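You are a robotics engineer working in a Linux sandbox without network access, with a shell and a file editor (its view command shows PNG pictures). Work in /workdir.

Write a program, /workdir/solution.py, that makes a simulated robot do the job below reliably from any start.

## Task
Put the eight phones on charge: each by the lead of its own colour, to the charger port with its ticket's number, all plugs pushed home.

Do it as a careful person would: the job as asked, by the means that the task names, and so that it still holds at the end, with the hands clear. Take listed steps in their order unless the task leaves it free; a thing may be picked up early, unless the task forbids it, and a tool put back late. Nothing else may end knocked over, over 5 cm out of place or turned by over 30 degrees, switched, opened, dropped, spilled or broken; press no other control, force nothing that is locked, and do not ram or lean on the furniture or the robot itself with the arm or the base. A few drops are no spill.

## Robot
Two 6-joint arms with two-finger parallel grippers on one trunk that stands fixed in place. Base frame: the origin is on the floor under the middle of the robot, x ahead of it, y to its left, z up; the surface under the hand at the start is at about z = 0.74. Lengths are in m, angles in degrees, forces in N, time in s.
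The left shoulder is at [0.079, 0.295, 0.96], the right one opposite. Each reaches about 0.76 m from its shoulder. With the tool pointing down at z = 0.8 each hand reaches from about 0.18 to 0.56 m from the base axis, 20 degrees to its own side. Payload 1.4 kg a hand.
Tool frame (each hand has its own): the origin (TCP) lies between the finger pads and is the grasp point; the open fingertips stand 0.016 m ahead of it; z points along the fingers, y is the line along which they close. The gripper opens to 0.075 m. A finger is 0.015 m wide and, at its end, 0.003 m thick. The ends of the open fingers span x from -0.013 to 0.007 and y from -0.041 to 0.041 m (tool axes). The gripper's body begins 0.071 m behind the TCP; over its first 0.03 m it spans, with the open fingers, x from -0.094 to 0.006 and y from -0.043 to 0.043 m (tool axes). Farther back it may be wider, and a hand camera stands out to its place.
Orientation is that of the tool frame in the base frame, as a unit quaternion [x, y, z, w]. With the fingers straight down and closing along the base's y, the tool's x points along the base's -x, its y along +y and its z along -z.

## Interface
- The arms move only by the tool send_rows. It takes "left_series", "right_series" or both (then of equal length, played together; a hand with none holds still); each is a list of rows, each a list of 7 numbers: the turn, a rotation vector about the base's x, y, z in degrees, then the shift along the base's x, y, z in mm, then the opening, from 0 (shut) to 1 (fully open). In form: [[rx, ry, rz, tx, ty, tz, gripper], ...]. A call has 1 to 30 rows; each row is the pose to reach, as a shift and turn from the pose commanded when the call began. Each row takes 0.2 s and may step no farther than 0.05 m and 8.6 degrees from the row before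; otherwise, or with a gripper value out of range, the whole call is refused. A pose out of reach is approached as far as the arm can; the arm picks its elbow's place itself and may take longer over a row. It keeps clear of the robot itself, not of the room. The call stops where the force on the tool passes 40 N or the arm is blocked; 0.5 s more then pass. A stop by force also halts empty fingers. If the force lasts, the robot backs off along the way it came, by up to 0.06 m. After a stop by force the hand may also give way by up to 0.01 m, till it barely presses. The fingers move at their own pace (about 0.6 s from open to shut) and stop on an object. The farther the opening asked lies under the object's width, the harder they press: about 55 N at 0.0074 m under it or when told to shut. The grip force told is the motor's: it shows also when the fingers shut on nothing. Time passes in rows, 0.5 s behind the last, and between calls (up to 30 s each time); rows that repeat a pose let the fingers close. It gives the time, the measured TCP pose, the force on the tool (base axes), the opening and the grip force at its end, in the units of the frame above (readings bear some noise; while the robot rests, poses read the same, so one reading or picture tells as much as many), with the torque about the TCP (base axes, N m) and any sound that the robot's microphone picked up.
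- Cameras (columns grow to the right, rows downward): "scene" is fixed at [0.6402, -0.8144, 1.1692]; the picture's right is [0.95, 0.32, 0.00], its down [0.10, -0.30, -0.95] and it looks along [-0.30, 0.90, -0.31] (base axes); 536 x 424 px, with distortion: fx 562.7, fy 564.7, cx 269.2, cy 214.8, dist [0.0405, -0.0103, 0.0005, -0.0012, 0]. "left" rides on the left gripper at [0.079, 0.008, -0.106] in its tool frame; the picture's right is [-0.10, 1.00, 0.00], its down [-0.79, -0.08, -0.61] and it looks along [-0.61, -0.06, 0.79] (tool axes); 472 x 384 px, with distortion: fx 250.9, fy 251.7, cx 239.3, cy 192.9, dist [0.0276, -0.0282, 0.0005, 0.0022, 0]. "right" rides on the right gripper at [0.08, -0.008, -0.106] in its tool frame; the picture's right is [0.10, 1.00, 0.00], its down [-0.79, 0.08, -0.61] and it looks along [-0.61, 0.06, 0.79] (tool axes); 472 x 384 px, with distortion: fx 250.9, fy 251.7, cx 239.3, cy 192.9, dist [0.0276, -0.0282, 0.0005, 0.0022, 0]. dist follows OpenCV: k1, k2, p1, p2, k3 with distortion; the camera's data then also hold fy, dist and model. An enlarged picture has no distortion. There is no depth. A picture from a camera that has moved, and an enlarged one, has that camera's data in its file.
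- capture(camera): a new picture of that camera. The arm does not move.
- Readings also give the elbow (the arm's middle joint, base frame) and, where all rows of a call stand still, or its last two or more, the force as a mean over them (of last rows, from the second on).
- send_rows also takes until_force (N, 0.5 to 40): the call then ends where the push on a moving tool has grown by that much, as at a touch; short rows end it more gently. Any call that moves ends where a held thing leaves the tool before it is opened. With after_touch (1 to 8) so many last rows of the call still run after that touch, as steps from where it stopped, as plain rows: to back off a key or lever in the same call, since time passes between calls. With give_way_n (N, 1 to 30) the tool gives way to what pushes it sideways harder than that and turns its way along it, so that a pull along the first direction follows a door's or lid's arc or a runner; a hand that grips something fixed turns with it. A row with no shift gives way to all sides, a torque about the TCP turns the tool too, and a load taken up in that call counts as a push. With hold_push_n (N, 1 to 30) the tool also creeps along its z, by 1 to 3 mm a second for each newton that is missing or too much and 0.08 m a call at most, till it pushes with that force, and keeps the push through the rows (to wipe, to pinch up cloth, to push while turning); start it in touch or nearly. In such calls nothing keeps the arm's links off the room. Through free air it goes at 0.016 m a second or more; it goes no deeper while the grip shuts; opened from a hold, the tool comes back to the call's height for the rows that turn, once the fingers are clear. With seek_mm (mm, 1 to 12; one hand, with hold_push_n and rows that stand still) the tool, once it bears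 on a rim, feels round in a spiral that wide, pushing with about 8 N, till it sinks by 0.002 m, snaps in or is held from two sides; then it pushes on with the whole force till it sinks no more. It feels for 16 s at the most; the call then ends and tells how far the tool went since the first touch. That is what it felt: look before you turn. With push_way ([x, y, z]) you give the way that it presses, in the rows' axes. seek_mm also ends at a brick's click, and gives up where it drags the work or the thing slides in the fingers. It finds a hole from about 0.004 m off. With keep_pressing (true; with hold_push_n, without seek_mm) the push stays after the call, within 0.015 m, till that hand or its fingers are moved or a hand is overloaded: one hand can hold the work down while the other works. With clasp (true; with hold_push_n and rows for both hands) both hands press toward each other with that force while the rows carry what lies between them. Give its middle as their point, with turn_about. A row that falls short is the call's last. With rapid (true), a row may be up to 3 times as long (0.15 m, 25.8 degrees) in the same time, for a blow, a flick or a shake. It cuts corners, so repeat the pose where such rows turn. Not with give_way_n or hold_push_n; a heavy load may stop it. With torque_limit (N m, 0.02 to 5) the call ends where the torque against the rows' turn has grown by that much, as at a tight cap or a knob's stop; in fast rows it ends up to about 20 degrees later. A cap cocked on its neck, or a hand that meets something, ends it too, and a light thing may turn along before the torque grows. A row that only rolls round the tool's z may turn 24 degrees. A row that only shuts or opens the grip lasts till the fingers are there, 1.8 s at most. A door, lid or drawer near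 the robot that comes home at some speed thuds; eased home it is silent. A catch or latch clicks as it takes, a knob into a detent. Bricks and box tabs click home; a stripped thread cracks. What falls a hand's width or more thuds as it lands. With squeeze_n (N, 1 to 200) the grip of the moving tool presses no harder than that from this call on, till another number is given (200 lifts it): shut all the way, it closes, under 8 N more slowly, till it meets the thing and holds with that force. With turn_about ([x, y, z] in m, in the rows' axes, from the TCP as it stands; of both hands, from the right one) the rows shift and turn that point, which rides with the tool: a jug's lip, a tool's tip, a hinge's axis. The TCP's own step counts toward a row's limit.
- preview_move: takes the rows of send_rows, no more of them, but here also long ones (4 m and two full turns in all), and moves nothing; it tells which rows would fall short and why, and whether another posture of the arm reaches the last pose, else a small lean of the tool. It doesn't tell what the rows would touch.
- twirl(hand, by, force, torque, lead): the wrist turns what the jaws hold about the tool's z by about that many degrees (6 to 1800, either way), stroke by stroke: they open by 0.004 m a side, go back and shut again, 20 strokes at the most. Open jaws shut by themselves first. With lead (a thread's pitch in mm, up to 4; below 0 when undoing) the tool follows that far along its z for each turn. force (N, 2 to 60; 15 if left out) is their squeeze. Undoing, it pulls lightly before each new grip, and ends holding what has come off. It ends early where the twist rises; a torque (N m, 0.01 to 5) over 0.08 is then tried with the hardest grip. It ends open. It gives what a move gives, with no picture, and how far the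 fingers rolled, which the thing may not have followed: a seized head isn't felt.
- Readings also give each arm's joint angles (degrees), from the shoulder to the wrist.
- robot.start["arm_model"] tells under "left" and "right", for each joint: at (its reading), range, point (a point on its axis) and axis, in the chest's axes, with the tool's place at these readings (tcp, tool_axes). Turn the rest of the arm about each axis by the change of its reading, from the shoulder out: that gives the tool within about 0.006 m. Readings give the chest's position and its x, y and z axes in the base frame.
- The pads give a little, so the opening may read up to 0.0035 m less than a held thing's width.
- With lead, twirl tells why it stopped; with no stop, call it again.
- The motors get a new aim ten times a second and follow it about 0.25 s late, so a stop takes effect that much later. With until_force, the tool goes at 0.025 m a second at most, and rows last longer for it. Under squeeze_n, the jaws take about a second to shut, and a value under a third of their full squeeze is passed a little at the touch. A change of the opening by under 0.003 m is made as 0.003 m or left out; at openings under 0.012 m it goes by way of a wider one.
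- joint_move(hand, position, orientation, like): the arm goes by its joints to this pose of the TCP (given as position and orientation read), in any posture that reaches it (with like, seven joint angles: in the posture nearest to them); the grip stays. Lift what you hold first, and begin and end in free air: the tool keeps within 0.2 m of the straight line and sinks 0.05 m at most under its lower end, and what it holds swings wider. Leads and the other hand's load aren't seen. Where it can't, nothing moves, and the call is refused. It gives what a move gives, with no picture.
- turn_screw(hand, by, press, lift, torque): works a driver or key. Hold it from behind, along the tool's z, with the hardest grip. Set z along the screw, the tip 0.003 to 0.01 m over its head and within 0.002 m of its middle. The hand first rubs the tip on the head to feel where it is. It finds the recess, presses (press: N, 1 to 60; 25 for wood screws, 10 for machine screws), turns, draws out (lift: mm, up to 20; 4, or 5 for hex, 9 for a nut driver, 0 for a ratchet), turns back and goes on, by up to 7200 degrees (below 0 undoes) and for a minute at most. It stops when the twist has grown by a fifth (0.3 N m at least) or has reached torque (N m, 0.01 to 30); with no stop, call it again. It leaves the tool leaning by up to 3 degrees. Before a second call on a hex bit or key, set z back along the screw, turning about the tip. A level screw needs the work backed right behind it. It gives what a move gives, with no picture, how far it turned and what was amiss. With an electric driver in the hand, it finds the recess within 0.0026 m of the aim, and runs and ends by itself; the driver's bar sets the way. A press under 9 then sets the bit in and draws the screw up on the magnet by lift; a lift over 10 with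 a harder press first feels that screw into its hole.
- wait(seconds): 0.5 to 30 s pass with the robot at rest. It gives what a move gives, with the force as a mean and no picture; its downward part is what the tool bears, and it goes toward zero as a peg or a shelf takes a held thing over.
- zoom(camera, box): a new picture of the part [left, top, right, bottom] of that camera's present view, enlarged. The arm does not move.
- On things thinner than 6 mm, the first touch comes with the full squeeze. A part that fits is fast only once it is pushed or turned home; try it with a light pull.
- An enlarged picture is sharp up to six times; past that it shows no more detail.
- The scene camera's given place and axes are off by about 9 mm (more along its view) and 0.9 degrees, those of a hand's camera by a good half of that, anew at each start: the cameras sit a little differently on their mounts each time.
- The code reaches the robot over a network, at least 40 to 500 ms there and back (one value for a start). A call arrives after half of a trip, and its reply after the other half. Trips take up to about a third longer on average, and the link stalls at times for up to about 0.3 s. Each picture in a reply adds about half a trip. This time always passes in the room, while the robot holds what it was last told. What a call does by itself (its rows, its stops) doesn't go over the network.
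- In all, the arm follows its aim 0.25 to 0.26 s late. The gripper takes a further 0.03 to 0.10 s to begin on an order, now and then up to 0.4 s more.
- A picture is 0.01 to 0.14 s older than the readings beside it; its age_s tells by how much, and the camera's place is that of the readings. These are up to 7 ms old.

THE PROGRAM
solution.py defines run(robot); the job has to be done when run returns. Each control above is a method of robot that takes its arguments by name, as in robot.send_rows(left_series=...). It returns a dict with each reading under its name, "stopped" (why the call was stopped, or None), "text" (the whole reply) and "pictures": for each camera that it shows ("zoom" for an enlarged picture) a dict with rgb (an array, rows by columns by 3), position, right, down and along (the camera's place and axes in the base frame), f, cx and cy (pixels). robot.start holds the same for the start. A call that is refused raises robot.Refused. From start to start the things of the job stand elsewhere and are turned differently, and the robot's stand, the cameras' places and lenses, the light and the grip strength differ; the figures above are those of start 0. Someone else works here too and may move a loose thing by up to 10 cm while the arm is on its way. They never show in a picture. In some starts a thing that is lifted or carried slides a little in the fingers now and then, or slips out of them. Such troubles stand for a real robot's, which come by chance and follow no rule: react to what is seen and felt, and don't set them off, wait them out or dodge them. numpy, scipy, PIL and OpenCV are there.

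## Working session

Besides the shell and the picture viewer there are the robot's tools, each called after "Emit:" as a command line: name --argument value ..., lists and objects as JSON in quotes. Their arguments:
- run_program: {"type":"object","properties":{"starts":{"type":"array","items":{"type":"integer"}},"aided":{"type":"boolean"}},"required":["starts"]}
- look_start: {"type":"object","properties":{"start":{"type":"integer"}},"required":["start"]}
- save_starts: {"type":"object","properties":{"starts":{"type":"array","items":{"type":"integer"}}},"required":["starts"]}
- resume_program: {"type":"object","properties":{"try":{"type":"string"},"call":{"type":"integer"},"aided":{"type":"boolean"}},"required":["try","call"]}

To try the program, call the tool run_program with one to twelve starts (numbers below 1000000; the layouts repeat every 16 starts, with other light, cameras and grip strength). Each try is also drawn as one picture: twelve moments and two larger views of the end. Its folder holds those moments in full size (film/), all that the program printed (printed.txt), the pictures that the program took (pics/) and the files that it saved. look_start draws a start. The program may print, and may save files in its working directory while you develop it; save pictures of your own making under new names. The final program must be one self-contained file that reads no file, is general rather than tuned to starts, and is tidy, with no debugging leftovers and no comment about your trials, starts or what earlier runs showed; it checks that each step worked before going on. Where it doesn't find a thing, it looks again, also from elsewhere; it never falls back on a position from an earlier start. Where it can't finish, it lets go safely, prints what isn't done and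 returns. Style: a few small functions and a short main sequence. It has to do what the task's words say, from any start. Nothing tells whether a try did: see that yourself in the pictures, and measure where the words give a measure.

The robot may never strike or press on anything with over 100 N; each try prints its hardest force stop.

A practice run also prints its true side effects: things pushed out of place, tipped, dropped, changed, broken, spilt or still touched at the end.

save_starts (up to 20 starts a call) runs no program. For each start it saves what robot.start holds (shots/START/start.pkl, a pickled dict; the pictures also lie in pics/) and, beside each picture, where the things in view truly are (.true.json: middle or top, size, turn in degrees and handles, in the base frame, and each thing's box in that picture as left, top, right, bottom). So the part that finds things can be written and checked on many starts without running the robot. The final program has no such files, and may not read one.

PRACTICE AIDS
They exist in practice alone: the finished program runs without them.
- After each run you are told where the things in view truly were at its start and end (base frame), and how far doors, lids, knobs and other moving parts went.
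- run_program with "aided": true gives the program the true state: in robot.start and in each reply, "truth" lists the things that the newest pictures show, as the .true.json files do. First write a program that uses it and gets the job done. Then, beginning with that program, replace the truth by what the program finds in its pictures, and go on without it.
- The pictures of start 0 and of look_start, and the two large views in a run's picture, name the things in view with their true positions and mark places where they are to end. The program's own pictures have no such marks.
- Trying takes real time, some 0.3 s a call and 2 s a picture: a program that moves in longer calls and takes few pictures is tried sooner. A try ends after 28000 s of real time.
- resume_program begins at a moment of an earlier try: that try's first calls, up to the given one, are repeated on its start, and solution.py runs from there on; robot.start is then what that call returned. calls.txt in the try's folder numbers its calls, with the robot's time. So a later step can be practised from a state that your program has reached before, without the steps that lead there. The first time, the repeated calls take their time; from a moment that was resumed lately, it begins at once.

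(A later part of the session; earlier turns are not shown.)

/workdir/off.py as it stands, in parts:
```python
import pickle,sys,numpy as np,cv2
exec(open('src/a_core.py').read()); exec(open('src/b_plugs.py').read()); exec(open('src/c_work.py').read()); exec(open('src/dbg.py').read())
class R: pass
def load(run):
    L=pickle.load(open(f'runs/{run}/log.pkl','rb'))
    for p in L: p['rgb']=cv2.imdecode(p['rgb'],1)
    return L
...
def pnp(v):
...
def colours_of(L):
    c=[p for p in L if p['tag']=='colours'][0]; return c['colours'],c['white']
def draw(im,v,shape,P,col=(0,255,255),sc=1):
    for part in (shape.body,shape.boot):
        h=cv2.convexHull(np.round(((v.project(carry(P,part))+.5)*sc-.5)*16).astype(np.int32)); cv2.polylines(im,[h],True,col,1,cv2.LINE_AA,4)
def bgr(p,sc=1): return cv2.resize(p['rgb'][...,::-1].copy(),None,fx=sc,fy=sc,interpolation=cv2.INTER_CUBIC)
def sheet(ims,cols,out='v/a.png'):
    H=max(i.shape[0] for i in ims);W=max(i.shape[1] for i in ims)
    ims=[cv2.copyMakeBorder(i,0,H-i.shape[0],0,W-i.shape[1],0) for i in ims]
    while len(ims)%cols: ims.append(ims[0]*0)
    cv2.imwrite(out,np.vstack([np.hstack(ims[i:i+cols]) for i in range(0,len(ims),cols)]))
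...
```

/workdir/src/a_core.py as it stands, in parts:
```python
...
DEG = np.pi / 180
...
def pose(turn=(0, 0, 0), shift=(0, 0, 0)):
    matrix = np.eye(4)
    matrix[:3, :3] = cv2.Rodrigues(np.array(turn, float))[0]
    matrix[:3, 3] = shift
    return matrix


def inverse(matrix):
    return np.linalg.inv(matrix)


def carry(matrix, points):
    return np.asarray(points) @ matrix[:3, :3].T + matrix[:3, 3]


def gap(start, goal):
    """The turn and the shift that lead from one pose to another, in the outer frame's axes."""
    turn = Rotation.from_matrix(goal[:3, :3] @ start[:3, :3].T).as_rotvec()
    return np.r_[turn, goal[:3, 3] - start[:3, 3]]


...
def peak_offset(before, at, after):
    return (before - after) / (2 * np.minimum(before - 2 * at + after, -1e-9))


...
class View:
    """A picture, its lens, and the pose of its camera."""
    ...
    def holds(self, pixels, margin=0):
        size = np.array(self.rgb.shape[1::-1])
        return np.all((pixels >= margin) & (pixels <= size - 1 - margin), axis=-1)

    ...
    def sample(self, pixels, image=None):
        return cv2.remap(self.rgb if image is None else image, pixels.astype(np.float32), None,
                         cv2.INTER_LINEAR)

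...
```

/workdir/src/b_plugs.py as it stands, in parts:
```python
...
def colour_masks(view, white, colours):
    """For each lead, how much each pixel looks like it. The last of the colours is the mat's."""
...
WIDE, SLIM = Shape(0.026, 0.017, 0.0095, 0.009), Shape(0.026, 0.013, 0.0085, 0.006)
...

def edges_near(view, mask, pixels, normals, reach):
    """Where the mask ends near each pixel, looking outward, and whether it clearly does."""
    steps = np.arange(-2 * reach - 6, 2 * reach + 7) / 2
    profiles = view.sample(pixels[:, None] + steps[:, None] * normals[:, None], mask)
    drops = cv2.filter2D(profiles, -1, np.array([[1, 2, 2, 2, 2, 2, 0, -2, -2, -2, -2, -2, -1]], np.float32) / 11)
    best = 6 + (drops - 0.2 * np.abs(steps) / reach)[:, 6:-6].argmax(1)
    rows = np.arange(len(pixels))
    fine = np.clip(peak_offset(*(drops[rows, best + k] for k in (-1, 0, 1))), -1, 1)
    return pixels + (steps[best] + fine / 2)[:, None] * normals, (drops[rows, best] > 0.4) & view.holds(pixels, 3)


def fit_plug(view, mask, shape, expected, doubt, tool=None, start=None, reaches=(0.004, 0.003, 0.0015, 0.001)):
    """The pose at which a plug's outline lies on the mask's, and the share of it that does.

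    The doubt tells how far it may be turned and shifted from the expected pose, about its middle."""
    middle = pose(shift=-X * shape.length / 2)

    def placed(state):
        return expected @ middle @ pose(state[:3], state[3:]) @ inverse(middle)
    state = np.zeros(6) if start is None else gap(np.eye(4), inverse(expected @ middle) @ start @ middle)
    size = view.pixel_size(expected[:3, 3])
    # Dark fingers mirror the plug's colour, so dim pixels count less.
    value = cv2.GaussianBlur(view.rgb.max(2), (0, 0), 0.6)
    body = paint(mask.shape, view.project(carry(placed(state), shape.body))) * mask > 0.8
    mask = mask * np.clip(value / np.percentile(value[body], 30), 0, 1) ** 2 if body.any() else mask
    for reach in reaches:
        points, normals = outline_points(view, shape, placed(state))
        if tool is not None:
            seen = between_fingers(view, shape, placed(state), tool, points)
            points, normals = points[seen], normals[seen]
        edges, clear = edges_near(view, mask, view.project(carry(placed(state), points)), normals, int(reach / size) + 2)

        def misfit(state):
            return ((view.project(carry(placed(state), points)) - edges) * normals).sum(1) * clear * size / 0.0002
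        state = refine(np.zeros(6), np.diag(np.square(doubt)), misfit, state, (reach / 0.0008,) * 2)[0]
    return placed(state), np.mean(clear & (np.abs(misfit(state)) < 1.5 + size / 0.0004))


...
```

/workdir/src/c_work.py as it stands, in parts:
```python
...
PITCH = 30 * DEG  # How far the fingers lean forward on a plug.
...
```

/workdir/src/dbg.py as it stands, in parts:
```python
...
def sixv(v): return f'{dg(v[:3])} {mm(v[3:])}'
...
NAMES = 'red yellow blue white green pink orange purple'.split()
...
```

View /workdir/v/a.png

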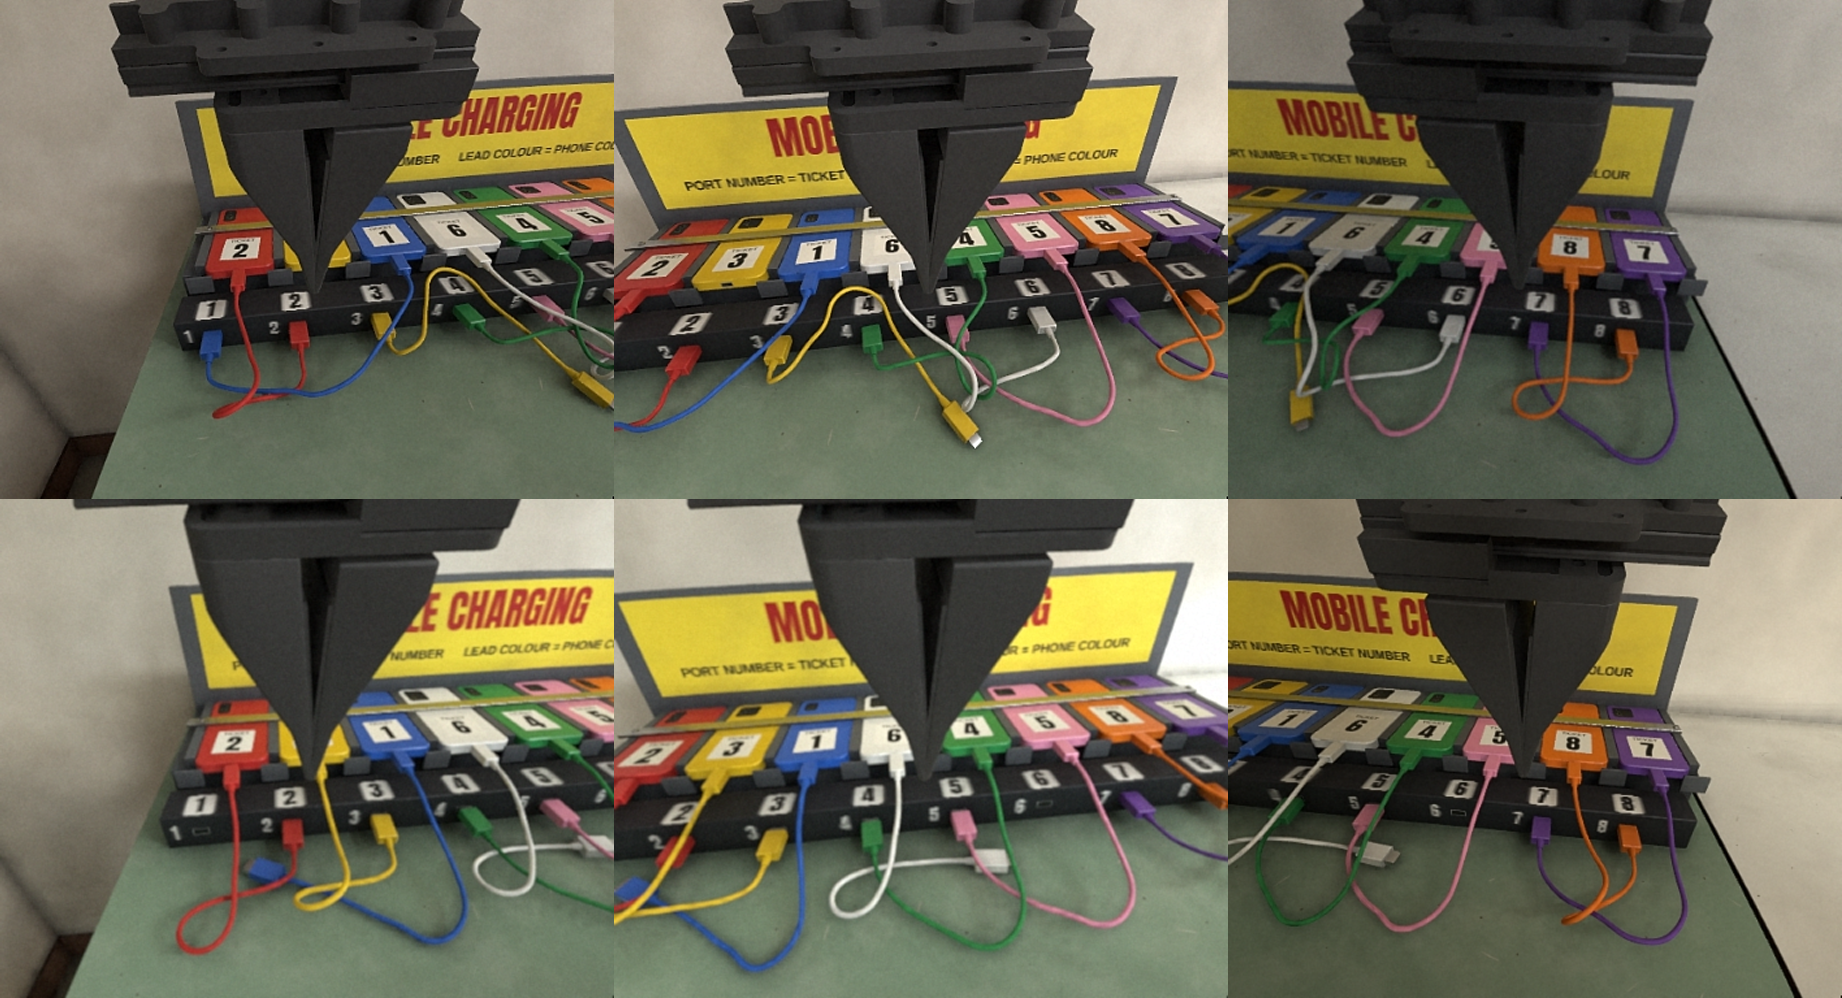

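```bash
cd /workdir; sed -n '/PLUG yellow wide/,/PLUG green wide/p' runs/013_start13/notes.txt | grep -E "PLUG|near|push|held" | cut -c1-120; python3 - <<'E'
exec(open('off.py').read())
L=load('013_start13'); ims=[]
sel=[p for p in L if p['tag'] in('push','near') and p['n'] in (98,100,128,130,132,154,156,158,162,164,196,198,)]
print([ (p['n'],p['tag']) for p in L if 80<p['n']<170 and p['tag'] in ('push','near')])
E
```

```text
PLUG yellow wide 1 t 101.3
  held 0.83 [-1.1, 0.6, -0.1] [-1.3, 0.0, 0.3]
  held 0.79 [-0.3, -0.2, -0.5] [0.1, -0.2, -0.1]
  near 5 [-0.1, -0.3, -0.3] [-20.5, -1.6, -0.5]
  near 5 [0.3, -0.1, 0.1] [-12.0, -0.5, -0.1]
  push 0 [-10.7, 0.1, -0.5] [-1.4, 0.3, 0.5] False
  push 1 [-9.0, 0.2, 0.1] [-2.0, 0.5, -0.2] False
  push 3 [-8.0, 0.1, 0.2] [-4.2, 0.9, -0.1] False
  push 6 [-7.0, 0.0, 0.3] [-4.7, 0.6, -3.6] False
  push 10 [-5.6, -0.3, 0.2] [-9.6, 0.6, 0.8] False
  push 14 [-4.9, -0.3, 0.2] [-12.1, -0.0, -2.3] False
  push 17 [-0.8, 0.6, -0.2] [-14.2, 1.1, -4.0] False
PLUG blue wide 1 t 149.1
  held 0.75 [-0.0, 1.1, -2.0] [-0.8, -0.9, -0.7]
  held 0.82 [-0.1, -0.5, 0.5] [0.1, 0.1, 0.0]
  near 2 [0.2, -0.1, -0.1] [-20.8, 0.2, -0.4]
  near 2 [-0.1, -0.1, -0.1] [-11.2, 0.4, 1.3]
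  push 0 [-10.2, -0.0, -0.0] [-1.8, -0.2, 0.7] False
  push 1 [-8.3, -0.1, 0.3] [-1.2, -0.3, 0.3] False
  push 3 [-6.4, -0.6, -0.2] [-4.6, -0.4, 0.4] False
  push 6 [-4.3, -1.0, -0.5] [-5.6, 0.5, 0.7] False
  push 10 [-2.1, -1.2, -0.3] [-9.1, 0.2, -0.9] False
  push 14 [-0.7, -1.4, -0.3] [-15.0, 0.2, 3.0] False
PLUG white wide 1 t 193.1
  held 0.67 [0.4, -0.8, 2.2] [3.9, 1.6, -1.2]
  held 0.68 [-0.2, -0.7, 0.0] [0.9, 0.0, -0.3]
  near 7 [0.0, 0.1, -0.2] [-20.8, 0.2, -1.0]
  near 6 [0.1, -0.2, -0.3] [-12.4, 0.6, 0.7]
  push 0 [-9.2, 0.1, 0.6] [-2.1, -1.5, 0.3] False
  push 1 [-3.8, 0.4, 1.6] [-2.1, -1.4, 0.2] False
  push 3 [-3.1, -0.0, 0.6] [-3.9, 0.4, 1.2] False
  push 6 [-2.5, -0.2, -0.3] [-4.6, 0.7, -1.5] False
  push 10 [-0.7, 0.5, -1.7] [-9.5, -0.8, -2.4] False
PLUG green wide 1 t 238.3Traceback (most recent call last):
  File "<stdin>", line 4, in <module>
KeyError: 'n'
```

```bash
cd /workdir; python3 - <<'E'
exec(open('off.py').read())
L=[p for p in load('013_start13') if 'n' in p]; ims=[]
P=[p for p in L if p['tag']=='push']
groups=[]
for p in P:
    if not groups or p['n']-groups[-1][-1]['n']>6: groups.append([])
    groups[-1].append(p)
for g in (groups[1],groups[2],groups[3]):
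    for p in (g[0],g[-2],g[-1]):
        v=View(p,p['place']); r=pnp(v); im=bgr(p,1.3)
        if r is not None:
            for u in r[1]: cv2.circle(im,tuple(int(c) for c in (u+.5)*1.3),7,(0,255,255))
        im=im[::-1,::-1].copy()[:400]; cv2.putText(im,str(p['n']),(3,15),0,.5,(0,255,255)); ims.append(im)
sheet(ims,3)
E
```

```text
(no output)
```

View /workdir/v/a.png

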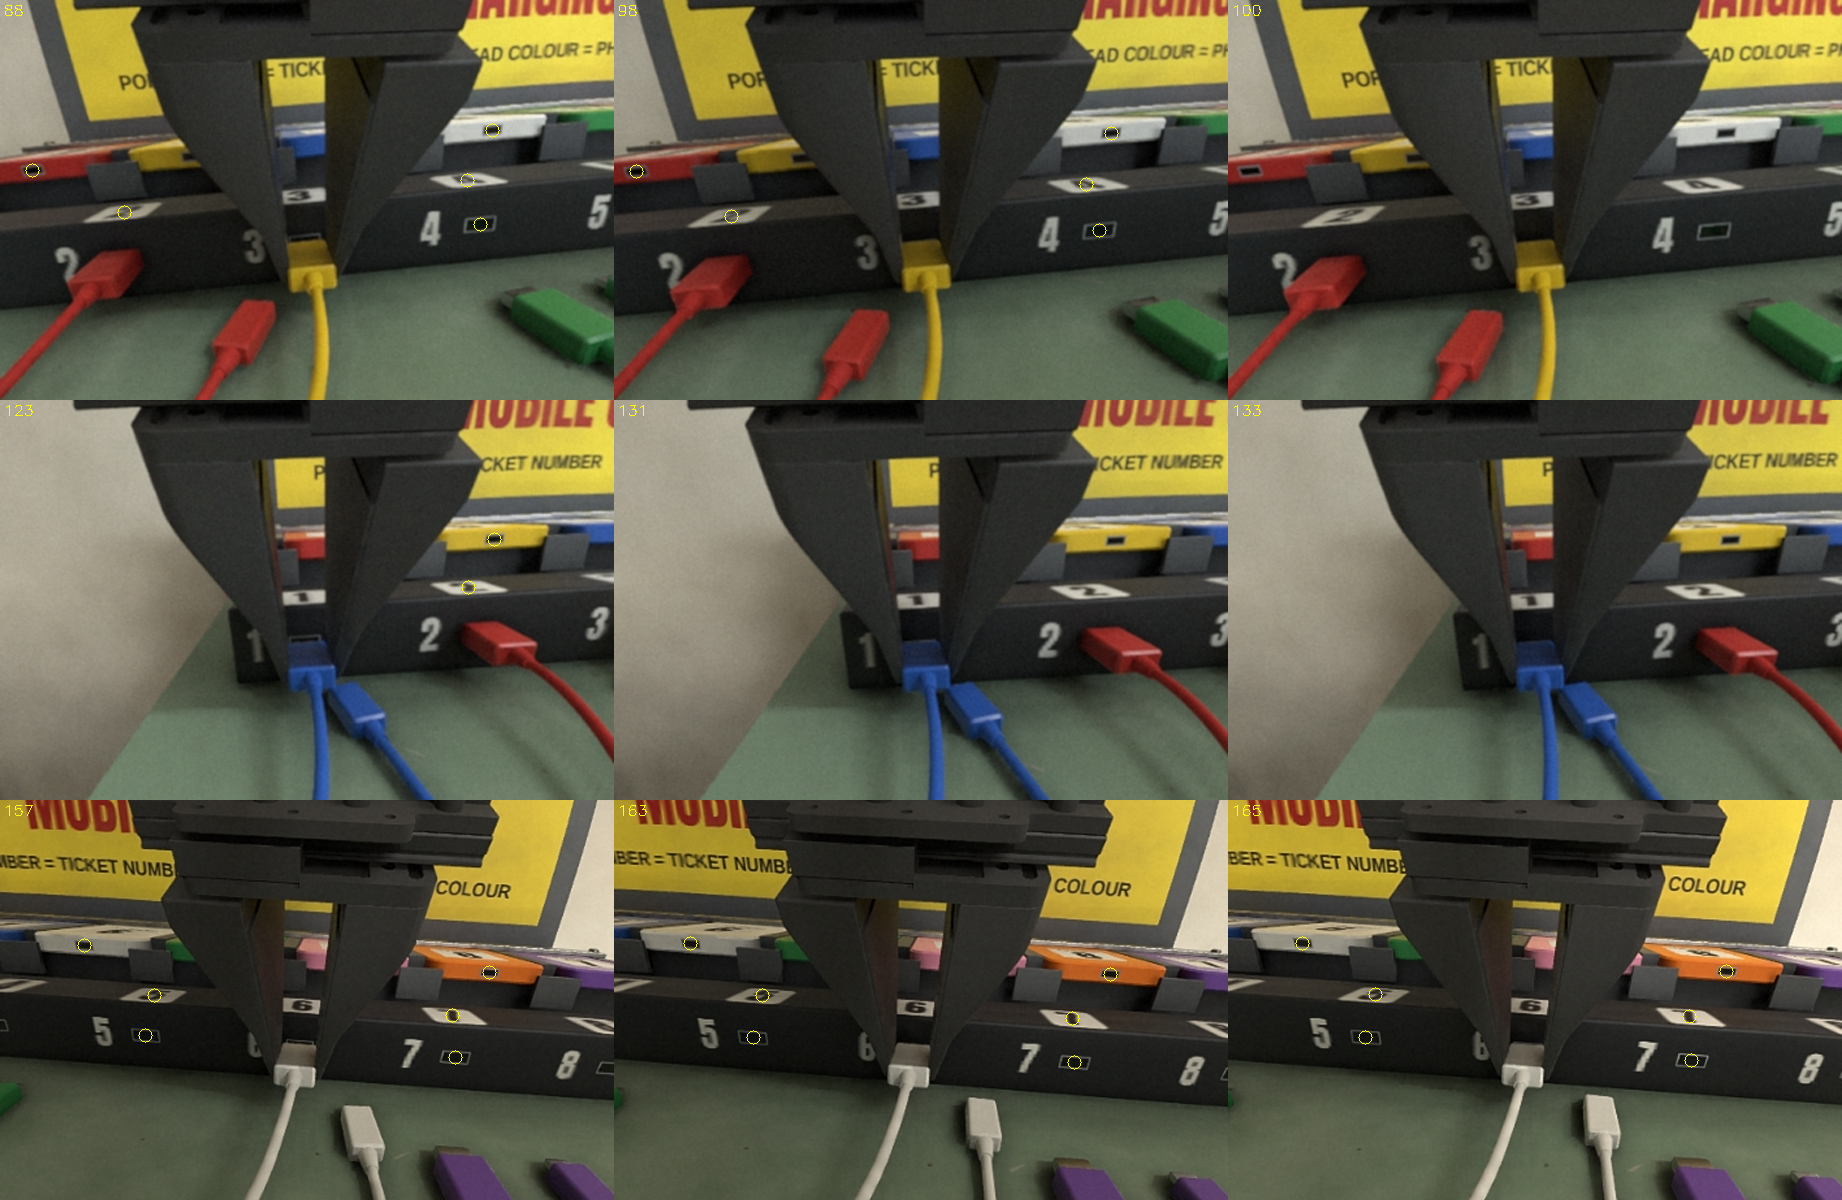

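```bash
cd /workdir; cat >> off.py <<'E'
def tables(runs,sel=slice(None),tag='table',cols=4,sc=1,crop=(0,130,472,384),only=None):
    ims=[]
    for r in runs:
        P=[p for p in load(r) if p['tag']==tag and 'n' in p and (only is None or only(p))][sel]
        for p in P:
            im=bgr(p,sc)
            if 'lead' in p: draw(im,View(p,p['place']),WIDE if p['wide'] else SLIM,p['plug'],(255,255,0),sc)
            im=im[::-1,::-1][int(crop[1]*sc):int(crop[3]*sc),int(crop[0]*sc):int(crop[2]*sc)].copy()
            cv2.putText(im,f"{r[:3]}/{r[9:]} {p['n']} {NAMES[p['lead']] if 'lead' in p else ''}",(3,12),0,.45,(0,255,255)); ims.append(im)
    sheet(ims,cols)
E
python3 - <<'E'
exec(open('off.py').read())
tables(['013_start5','013_start13'],only=lambda p:p['n']>170 and p['n']<590 and not(250<p['n']<300))
E
```

```text
(no output)
```

View /workdir/v/a.png

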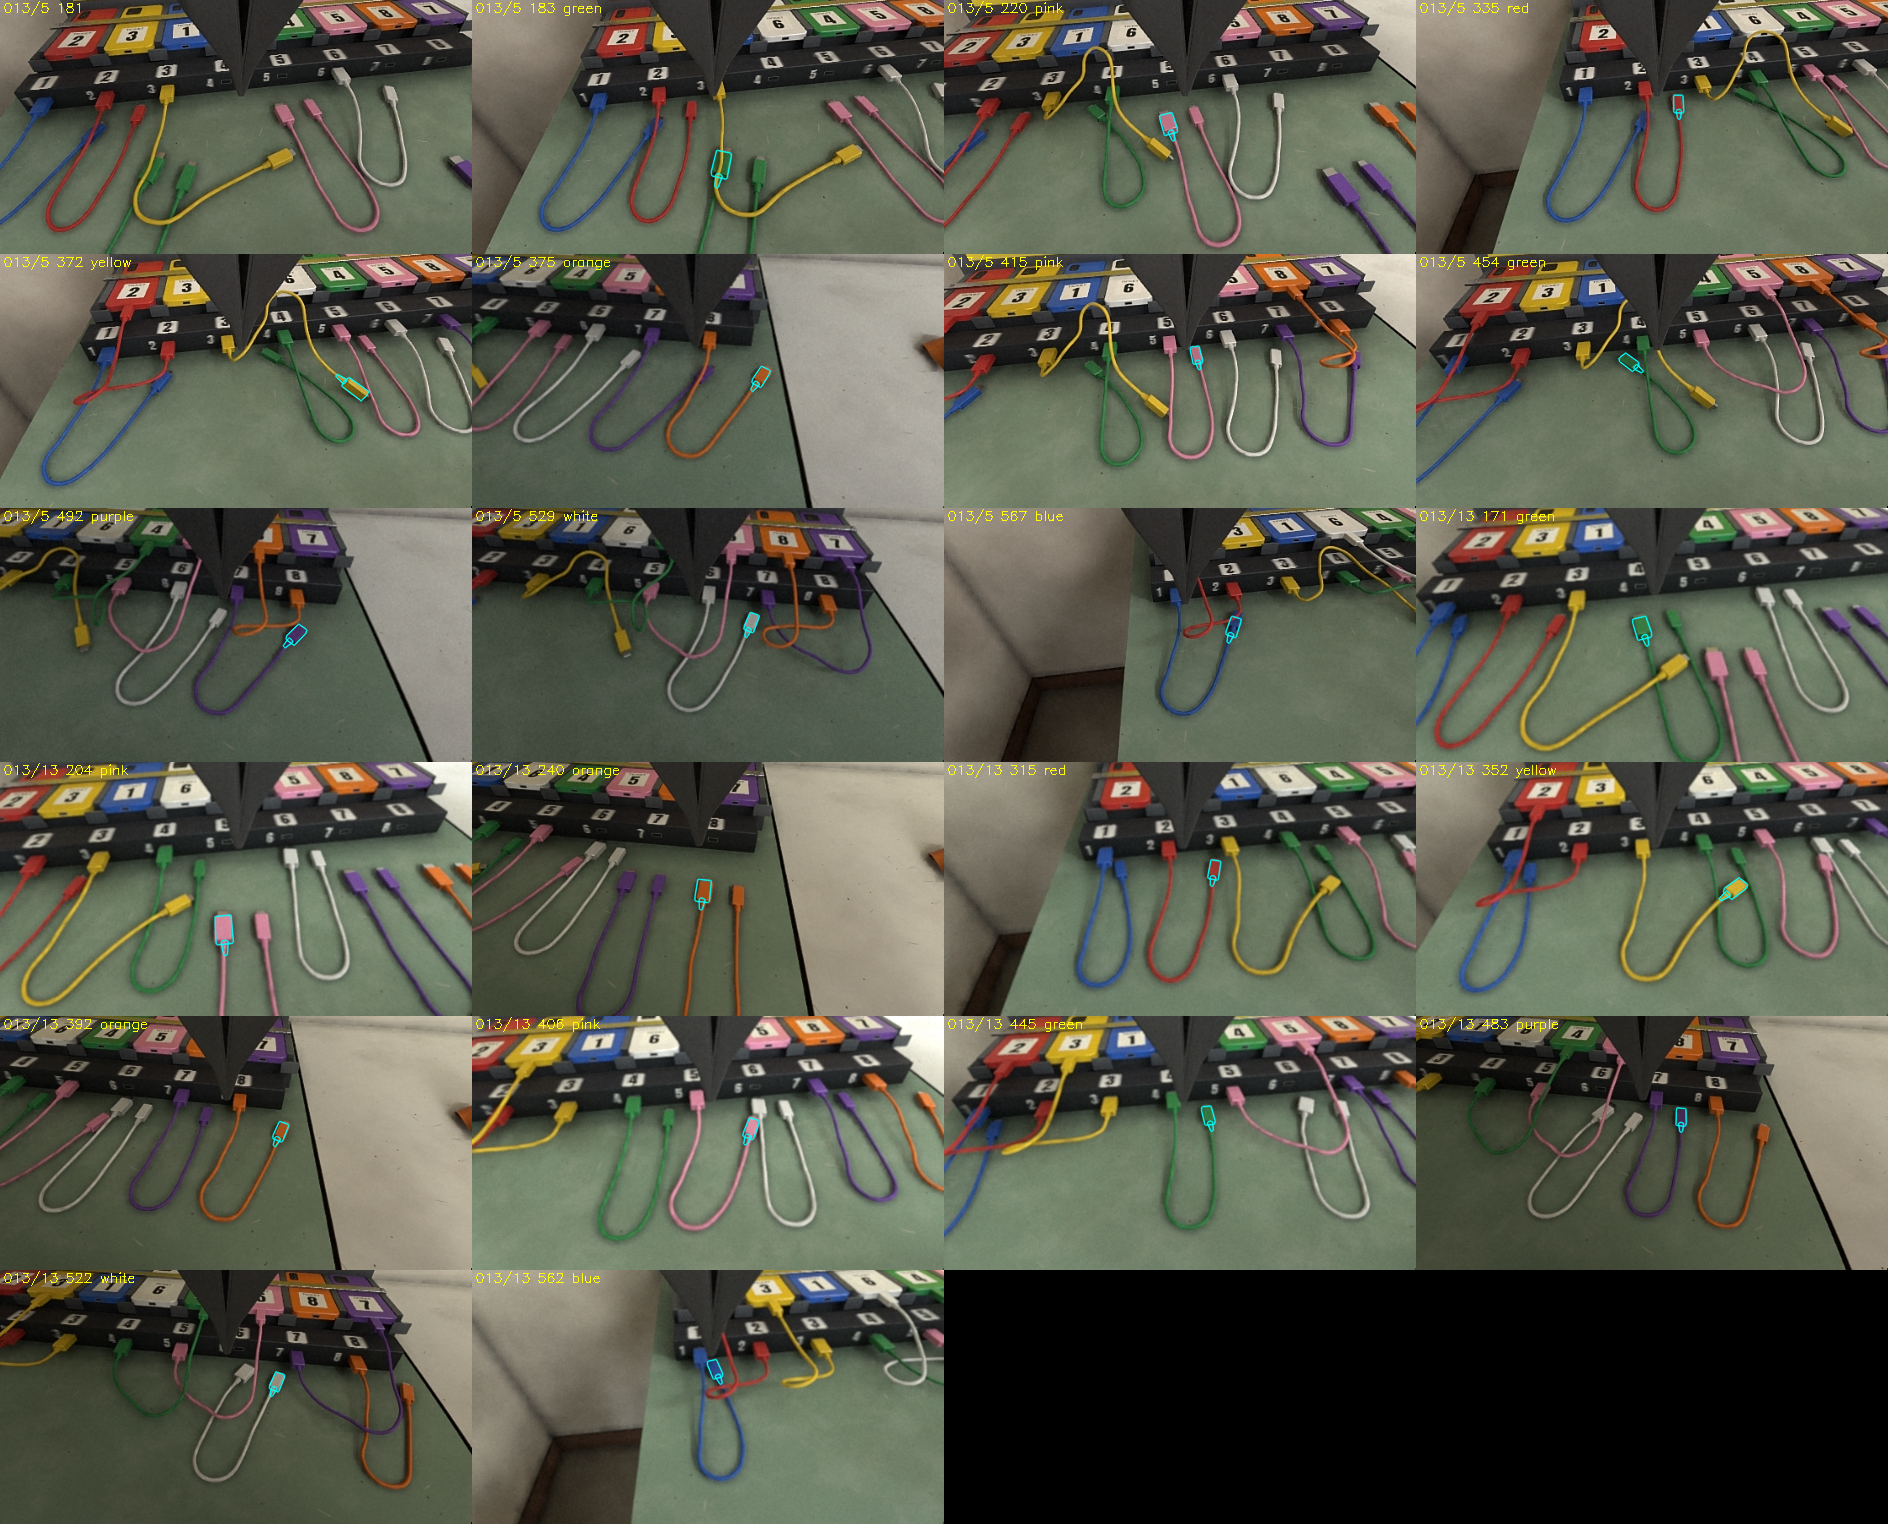

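```bash
cd /workdir; cat >> off.py <<'E'
def pics(items,cols=5,sc=0.8,crop=None):
    ims=[];cache={}
    for r,ns in items:
        L=cache.setdefault(r,load(r))
        for p in L:
            if p.get('n') in ns:
                im=bgr(p,sc)
                if 'lead' in p: draw(im,View(p,p['place']),WIDE if p['wide'] else SLIM,p['plug'],(255,255,0),sc)
                if p['side']!='scene': im=im[::-1,::-1].copy()
                if crop: im=im[int(crop[1]*sc):int(crop[3]*sc),int(crop[0]*sc):int(crop[2]*sc)].copy()
                cv2.putText(im,f"{r[:3]}/{r[9:]} {p['n']} {p['tag']}",(3,12),0,.45,(0,255,255)); ims.append(im)
    sheet(ims,cols)
def zooms(r,tags,lo,hi): return [p['n'] for p in load(r) if p['tag'] in tags and p.get('box') and lo<=p['n']<hi]
E
python3 - <<'E'
exec(open('off.py').read())
T=('hover','shut','far')
a,b='013_start5','013_start13'
pics([(a,zooms(a,T,178,218)+zooms(a,T,489,527)+zooms(a,T,565,602)),(b,zooms(b,T,389,403)+zooms(b,T,480,520)+zooms(b,T,136,168)+zooms(b,T,599,640)[1:2])],cols=6,sc=0.66)
E
```

```text
(no output)
```

View /workdir/v/a.png

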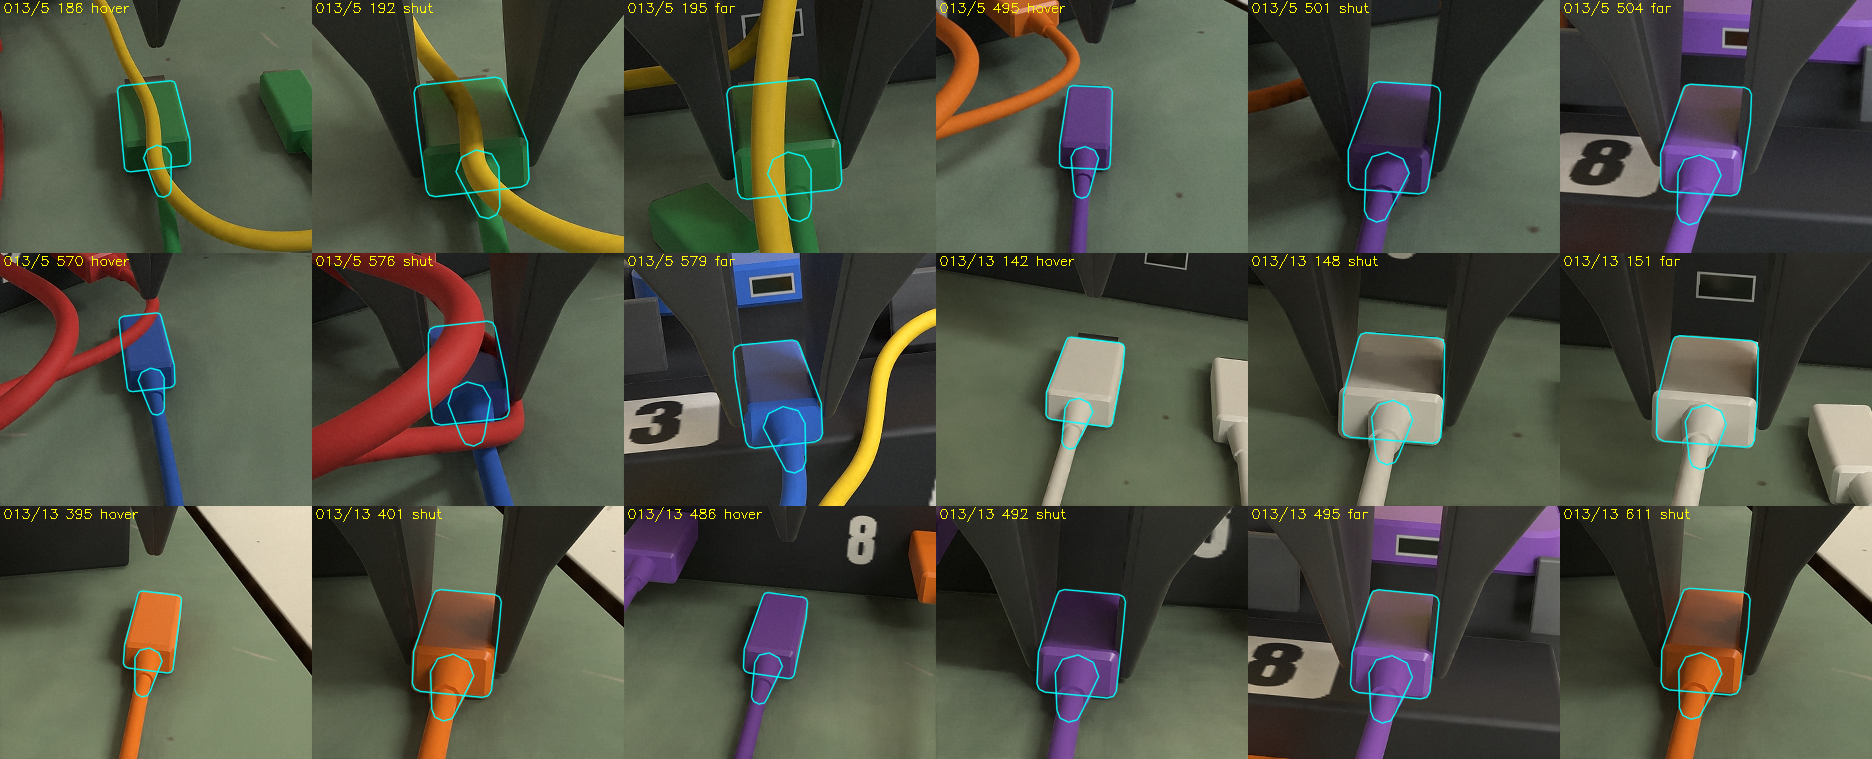

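```bash
cd /workdir; cat > ev_held.py <<'E'
exec(open('off.py').read())
def pairs(r):
    L=load(r); C,W=colours_of(L); last=None
    for p in L:
        if p.get('box') and 'lead' in p:
            if p['tag']=='hover': hov=p
            if p['tag']=='shut': last=p
            if p['tag']=='far' and last is not None: yield hov,last,p,C,W
def run(rs,verbose=False,**kw):
    D=[];Q=[]
    for r in rs:
        for hov,a,b,C,W in pairs(r):
            sh=WIDE if a['wide'] else SLIM; out=[]
            held=pose(shift=carry(inverse(a['tool']),hov['plug'][:3,3])*[1,0,1])@pose(Y*(PITCH-np.pi))
            for p in (a,b):
                v=View(p,p['place']); m=colour_masks(v,W[p['side']],C)[p['lead']]
                P,q=fit_plug(v,m,sh,p['tool']@held,np.r_[2*DEG,5*DEG,2*DEG,.002,.002,.002],p['tool'],**kw)
                H=inverse(held)@inverse(p['tool'])@P; out.append((np.r_[gap(np.eye(4),H)[:3],carry(H,X*sh.tongue)-X*sh.tongue],q))
            d=out[1][0]-out[0][0]; D.append(d); Q.append([out[0][1],out[1][1]])
            if verbose: print(r[9:],b['n'],b['side'][0],NAMES[a['lead']][:3],'W' if a['wide'] else 's',np.round(Q[-1],2),sixv(out[1][0]),' d',sixv(d))
    D=np.array(D); print('rms',sixv(np.sqrt((D**2).mean(0))),'max',sixv(np.abs(D).max(0)),'q',np.round(np.percentile(Q,[0,10,50],axis=0).T,2).tolist())
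if __name__=='__main__': run(sys.argv[2:],int(sys.argv[1]))
E
python3 ev_held.py 0 013_start5 013_start13
python3 - <<'E'
s=open('src/b_plugs.py').read()
old=s[s.index('def edges_near('):s.index('def fit_plug(')]
new='''def edges_near(view, mask, pixels, normals, reach):
    """Where the mask, or else any even patch, ends near each pixel, and whether it clearly does."""
    steps = np.arange(-2 * reach - 6, 2 * reach + 7) / 2
    places = pixels[:, None] + steps[:, None] * normals[:, None]
    kernel = np.array([[1, 2, 2, 2, 2, 2, 0, -2, -2, -2, -2, -2, -1]], np.float32) / 11
    contrast = np.abs(cv2.filter2D(np.log(view.sample(places) + 15), -1, kernel)).max(2)
    drops = 0.6 * cv2.filter2D(view.sample(places, mask), -1, kernel) + 0.5 * np.tanh(contrast / 0.4)
    best = 6 + (drops - 0.2 * np.abs(steps) / reach)[:, 6:-6].argmax(1)
    rows = np.arange(len(pixels))
    fine = np.clip(peak_offset(*(drops[rows, best + k] for k in (-1, 0, 1))), -1, 1)
    return pixels + (steps[best] + fine / 2)[:, None] * normals, (drops[rows, best] > 0.25) & view.holds(pixels, 3)


'''
open('src/b_plugs.py','w').write(s.replace(old,new))
E
python3 ev_held.py 1 013_start5 013_start13
```

```text
rms [0.7, 0.8, 0.9] [1.3, 0.5, 0.5] max [2.6, 2.4, 4.3] [5.4, 2.1, 1.8] q [[0.33, 0.63, 0.81], [0.32, 0.63, 0.81]]
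5 45 l red W [0.94 1.  ] [1.3, 0.7, -0.5] [-0.5, -0.1, -0.1]  d [-0.1, -0.0, 0.2] [0.4, 0.1, -0.2]
5 82 l yel W [0.87 0.92] [0.4, 1.1, -0.4] [-0.4, -0.0, 0.3]  d [-0.3, -0.2, 0.2] [0.0, 0.1, -0.0]
5 119 l blu W [0.91 0.9 ] [-0.4, 0.6, -0.7] [-1.0, -0.2, 0.8]  d [0.1, 0.0, 0.1] [-0.2, 0.1, 0.1]
5 155 r whi W [0.93 0.93] [0.3, 0.5, 0.6] [1.1, 0.3, -0.1]  d [-0.4, -0.7, 0.3] [1.0, 0.1, -0.3]
5 195 l gre W [0.9  0.69] [-0.5, 0.2, 0.1] [-0.2, 0.1, 0.4]  d [-0.2, -0.5, -0.2] [0.2, -0.1, -0.1]
5 232 l pin W [0.87 0.87] [0.3, 0.6, 0.2] [-0.8, 0.2, 0.2]  d [-0.6, 0.1, 0.0] [-0.2, 0.0, 0.1]
5 270 r ora W [1. 1.] [-0.4, -1.0, -1.0] [-0.2, -0.4, 0.6]  d [-0.2, -0.6, 0.4] [0.9, 0.3, -0.2]
5 309 r pur W [0.99 0.87] [-0.5, 0.1, -0.3] [-1.2, -0.2, 0.4]  d [-0.3, -0.8, 0.3] [0.5, 0.3, 0.1]
5 347 l red s [0.85 0.99] [-0.8, -0.3, -0.3] [-0.4, -0.1, 0.3]  d [0.2, -0.8, 0.8] [0.7, 0.3, -0.2]
5 387 r ora s [0.94 1.  ] [-0.0, -0.6, -0.5] [-1.2, -0.2, 1.5]  d [0.2, -0.5, 0.4] [-0.2, 0.2, 0.3]
5 428 r pin s [0.87 0.87] [-1.2, -1.1, -0.2] [-1.6, -0.2, 1.1]  d [0.1, -0.2, 0.3] [-0.1, 0.1, 0.1]
5 466 l gre s [0.85 0.99] [-0.0, -0.8, 0.2] [-0.0, 0.1, 0.3]  d [0.5, -0.4, 0.9] [0.6, 0.3, -0.3]
5 504 r pur s [0.94 0.9 ] [-0.5, -0.5, -0.5] [-1.5, -0.2, 1.0]  d [0.3, -0.5, 0.6] [0.0, 0.3, 0.1]
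5 542 l whi s [0.86 0.83] [0.4, 0.2, -0.0] [-0.4, 0.0, 0.5]  d [0.3, -0.3, -0.2] [0.3, -0.1, -0.1]
5 579 l blu s [0.4  0.89] [0.8, 1.8, 0.5] [4.0, 0.5, 0.2]  d [5.2, 2.0, 2.5] [2.4, 1.4, 1.4]
13 45 l red W [0.93 0.93] [0.4, 1.2, -0.0] [-1.3, 0.1, 0.4]  d [-0.2, -0.2, -0.2] [0.6, -0.2, -0.2]
13 82 l yel W [0.89 0.9 ] [-1.2, 0.5, 0.1] [-1.5, 0.2, 0.3]  d [-0.2, -0.2, -0.1] [-0.2, 0.0, 0.1]
13 117 l blu W [0.86 0.86] [0.2, 0.5, -0.8] [-1.1, -0.3, -0.7]  d [-0.0, -0.5, 0.5] [-0.1, 0.3, 0.2]
13 151 r whi W [0.88 0.89] [-0.4, -2.2, 2.2] [5.6, 1.6, -1.4]  d [-0.5, -0.9, 0.0] [0.6, 0.0, -0.0]
13 183 l gre W [0.88 0.91] [0.3, 0.7, 0.6] [-0.8, 0.3, 0.7]  d [0.2, -0.4, -0.1] [0.9, -0.2, -0.3]
13 216 l pin W [0.83 0.81] [-1.2, -0.5, -1.0] [0.1, -0.5, 1.8]  d [0.1, -0.4, 0.1] [0.1, 0.1, 0.1]
13 252 r ora W [0.98 1.  ] [-0.9, -0.2, -0.9] [-0.3, -0.1, 0.4]  d [0.0, -0.0, 0.3] [0.5, 0.2, -0.2]
13 289 r pur W [0.97 0.9 ] [-0.4, 0.4, -0.2] [-0.4, 0.2, 0.3]  d [-0.3, -0.4, 0.5] [1.6, 0.3, -0.5]
13 327 l red s [0.88 0.93] [1.6, -0.6, 0.6] [0.6, 0.3, 0.4]  d [0.2, -0.8, -0.2] [0.4, -0.1, -0.1]
13 364 l yel s [0.94 0.94] [0.7, 4.5, -0.2] [-1.8, 0.2, 1.0]  d [-0.5, 0.1, 0.0] [-0.5, 0.0, 0.2]
13 419 r pin s [0.86 0.9 ] [-0.1, 1.5, -0.4] [0.4, 0.1, 1.5]  d [0.3, -0.4, 0.1] [0.8, 0.2, -0.3]
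13 457 l gre s [0.87 0.93] [0.9, -0.4, 0.7] [-0.3, 0.4, 0.5]  d [0.3, -0.2, 0.1] [0.8, -0.0, -0.5]
13 495 r pur s [0.94 0.96] [0.6, -0.7, 0.1] [-1.8, 0.4, 0.7]  d [0.2, -0.8, -0.2] [1.0, -0.0, -0.3]
13 535 l whi s [0.86 0.8 ] [1.1, 0.1, 0.2] [-1.2, 0.2, 1.7]  d [0.8, -0.2, -0.2] [0.6, -0.1, -0.2]
13 574 l blu s [0.79 0.8 ] [0.8, -2.5, -2.6] [9.2, -1.0, -1.7]  d [-0.4, -2.6, -0.3] [5.6, -0.8, -1.8]
13 614 r ora s [0.94 1.  ] [-0.1, -0.6, -0.5] [-0.8, 0.1, 0.9]  d [0.1, -0.6, 0.1] [0.5, 0.1, -0.0]
rms [1.0, 0.8, 0.6] [1.2, 0.3, 0.5] max [5.2, 2.6, 2.5] [5.6, 1.4, 1.8] q [[0.4, 0.85, 0.88], [0.69, 0.81, 0.9]]
```

```bash
cd /workdir; cat >> ev_held.py <<'E'
def look(items):
    ims=[]
    for r,n in items:
        for hov,a,b,C,W in pairs(r):
            if b['n']!=n: continue
            sh=WIDE if a['wide'] else SLIM
            held=pose(shift=carry(inverse(a['tool']),hov['plug'][:3,3])*[1,0,1])@pose(Y*(PITCH-np.pi))
            for p in (a,b):
                v=View(p,p['place']); m=colour_masks(v,W[p['side']],C)[p['lead']]
                P,q=fit_plug(v,m,sh,p['tool']@held,np.r_[2*DEG,5*DEG,2*DEG,.002,.002,.002],p['tool'])
                im=bgr(p,1.5); draw(im,v,sh,p['tool']@held,(0,0,255),1.5); draw(im,v,sh,P,(255,255,0),1.5); ims.append(im[::-1,::-1][120:500,130:580])
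    sheet(ims,4)
E
python3 - <<'E'
__name__='x'
exec(open('ev_held.py').read())
look([('013_start13',151),('013_start13',574)])
E
```

```text
(no output)
```

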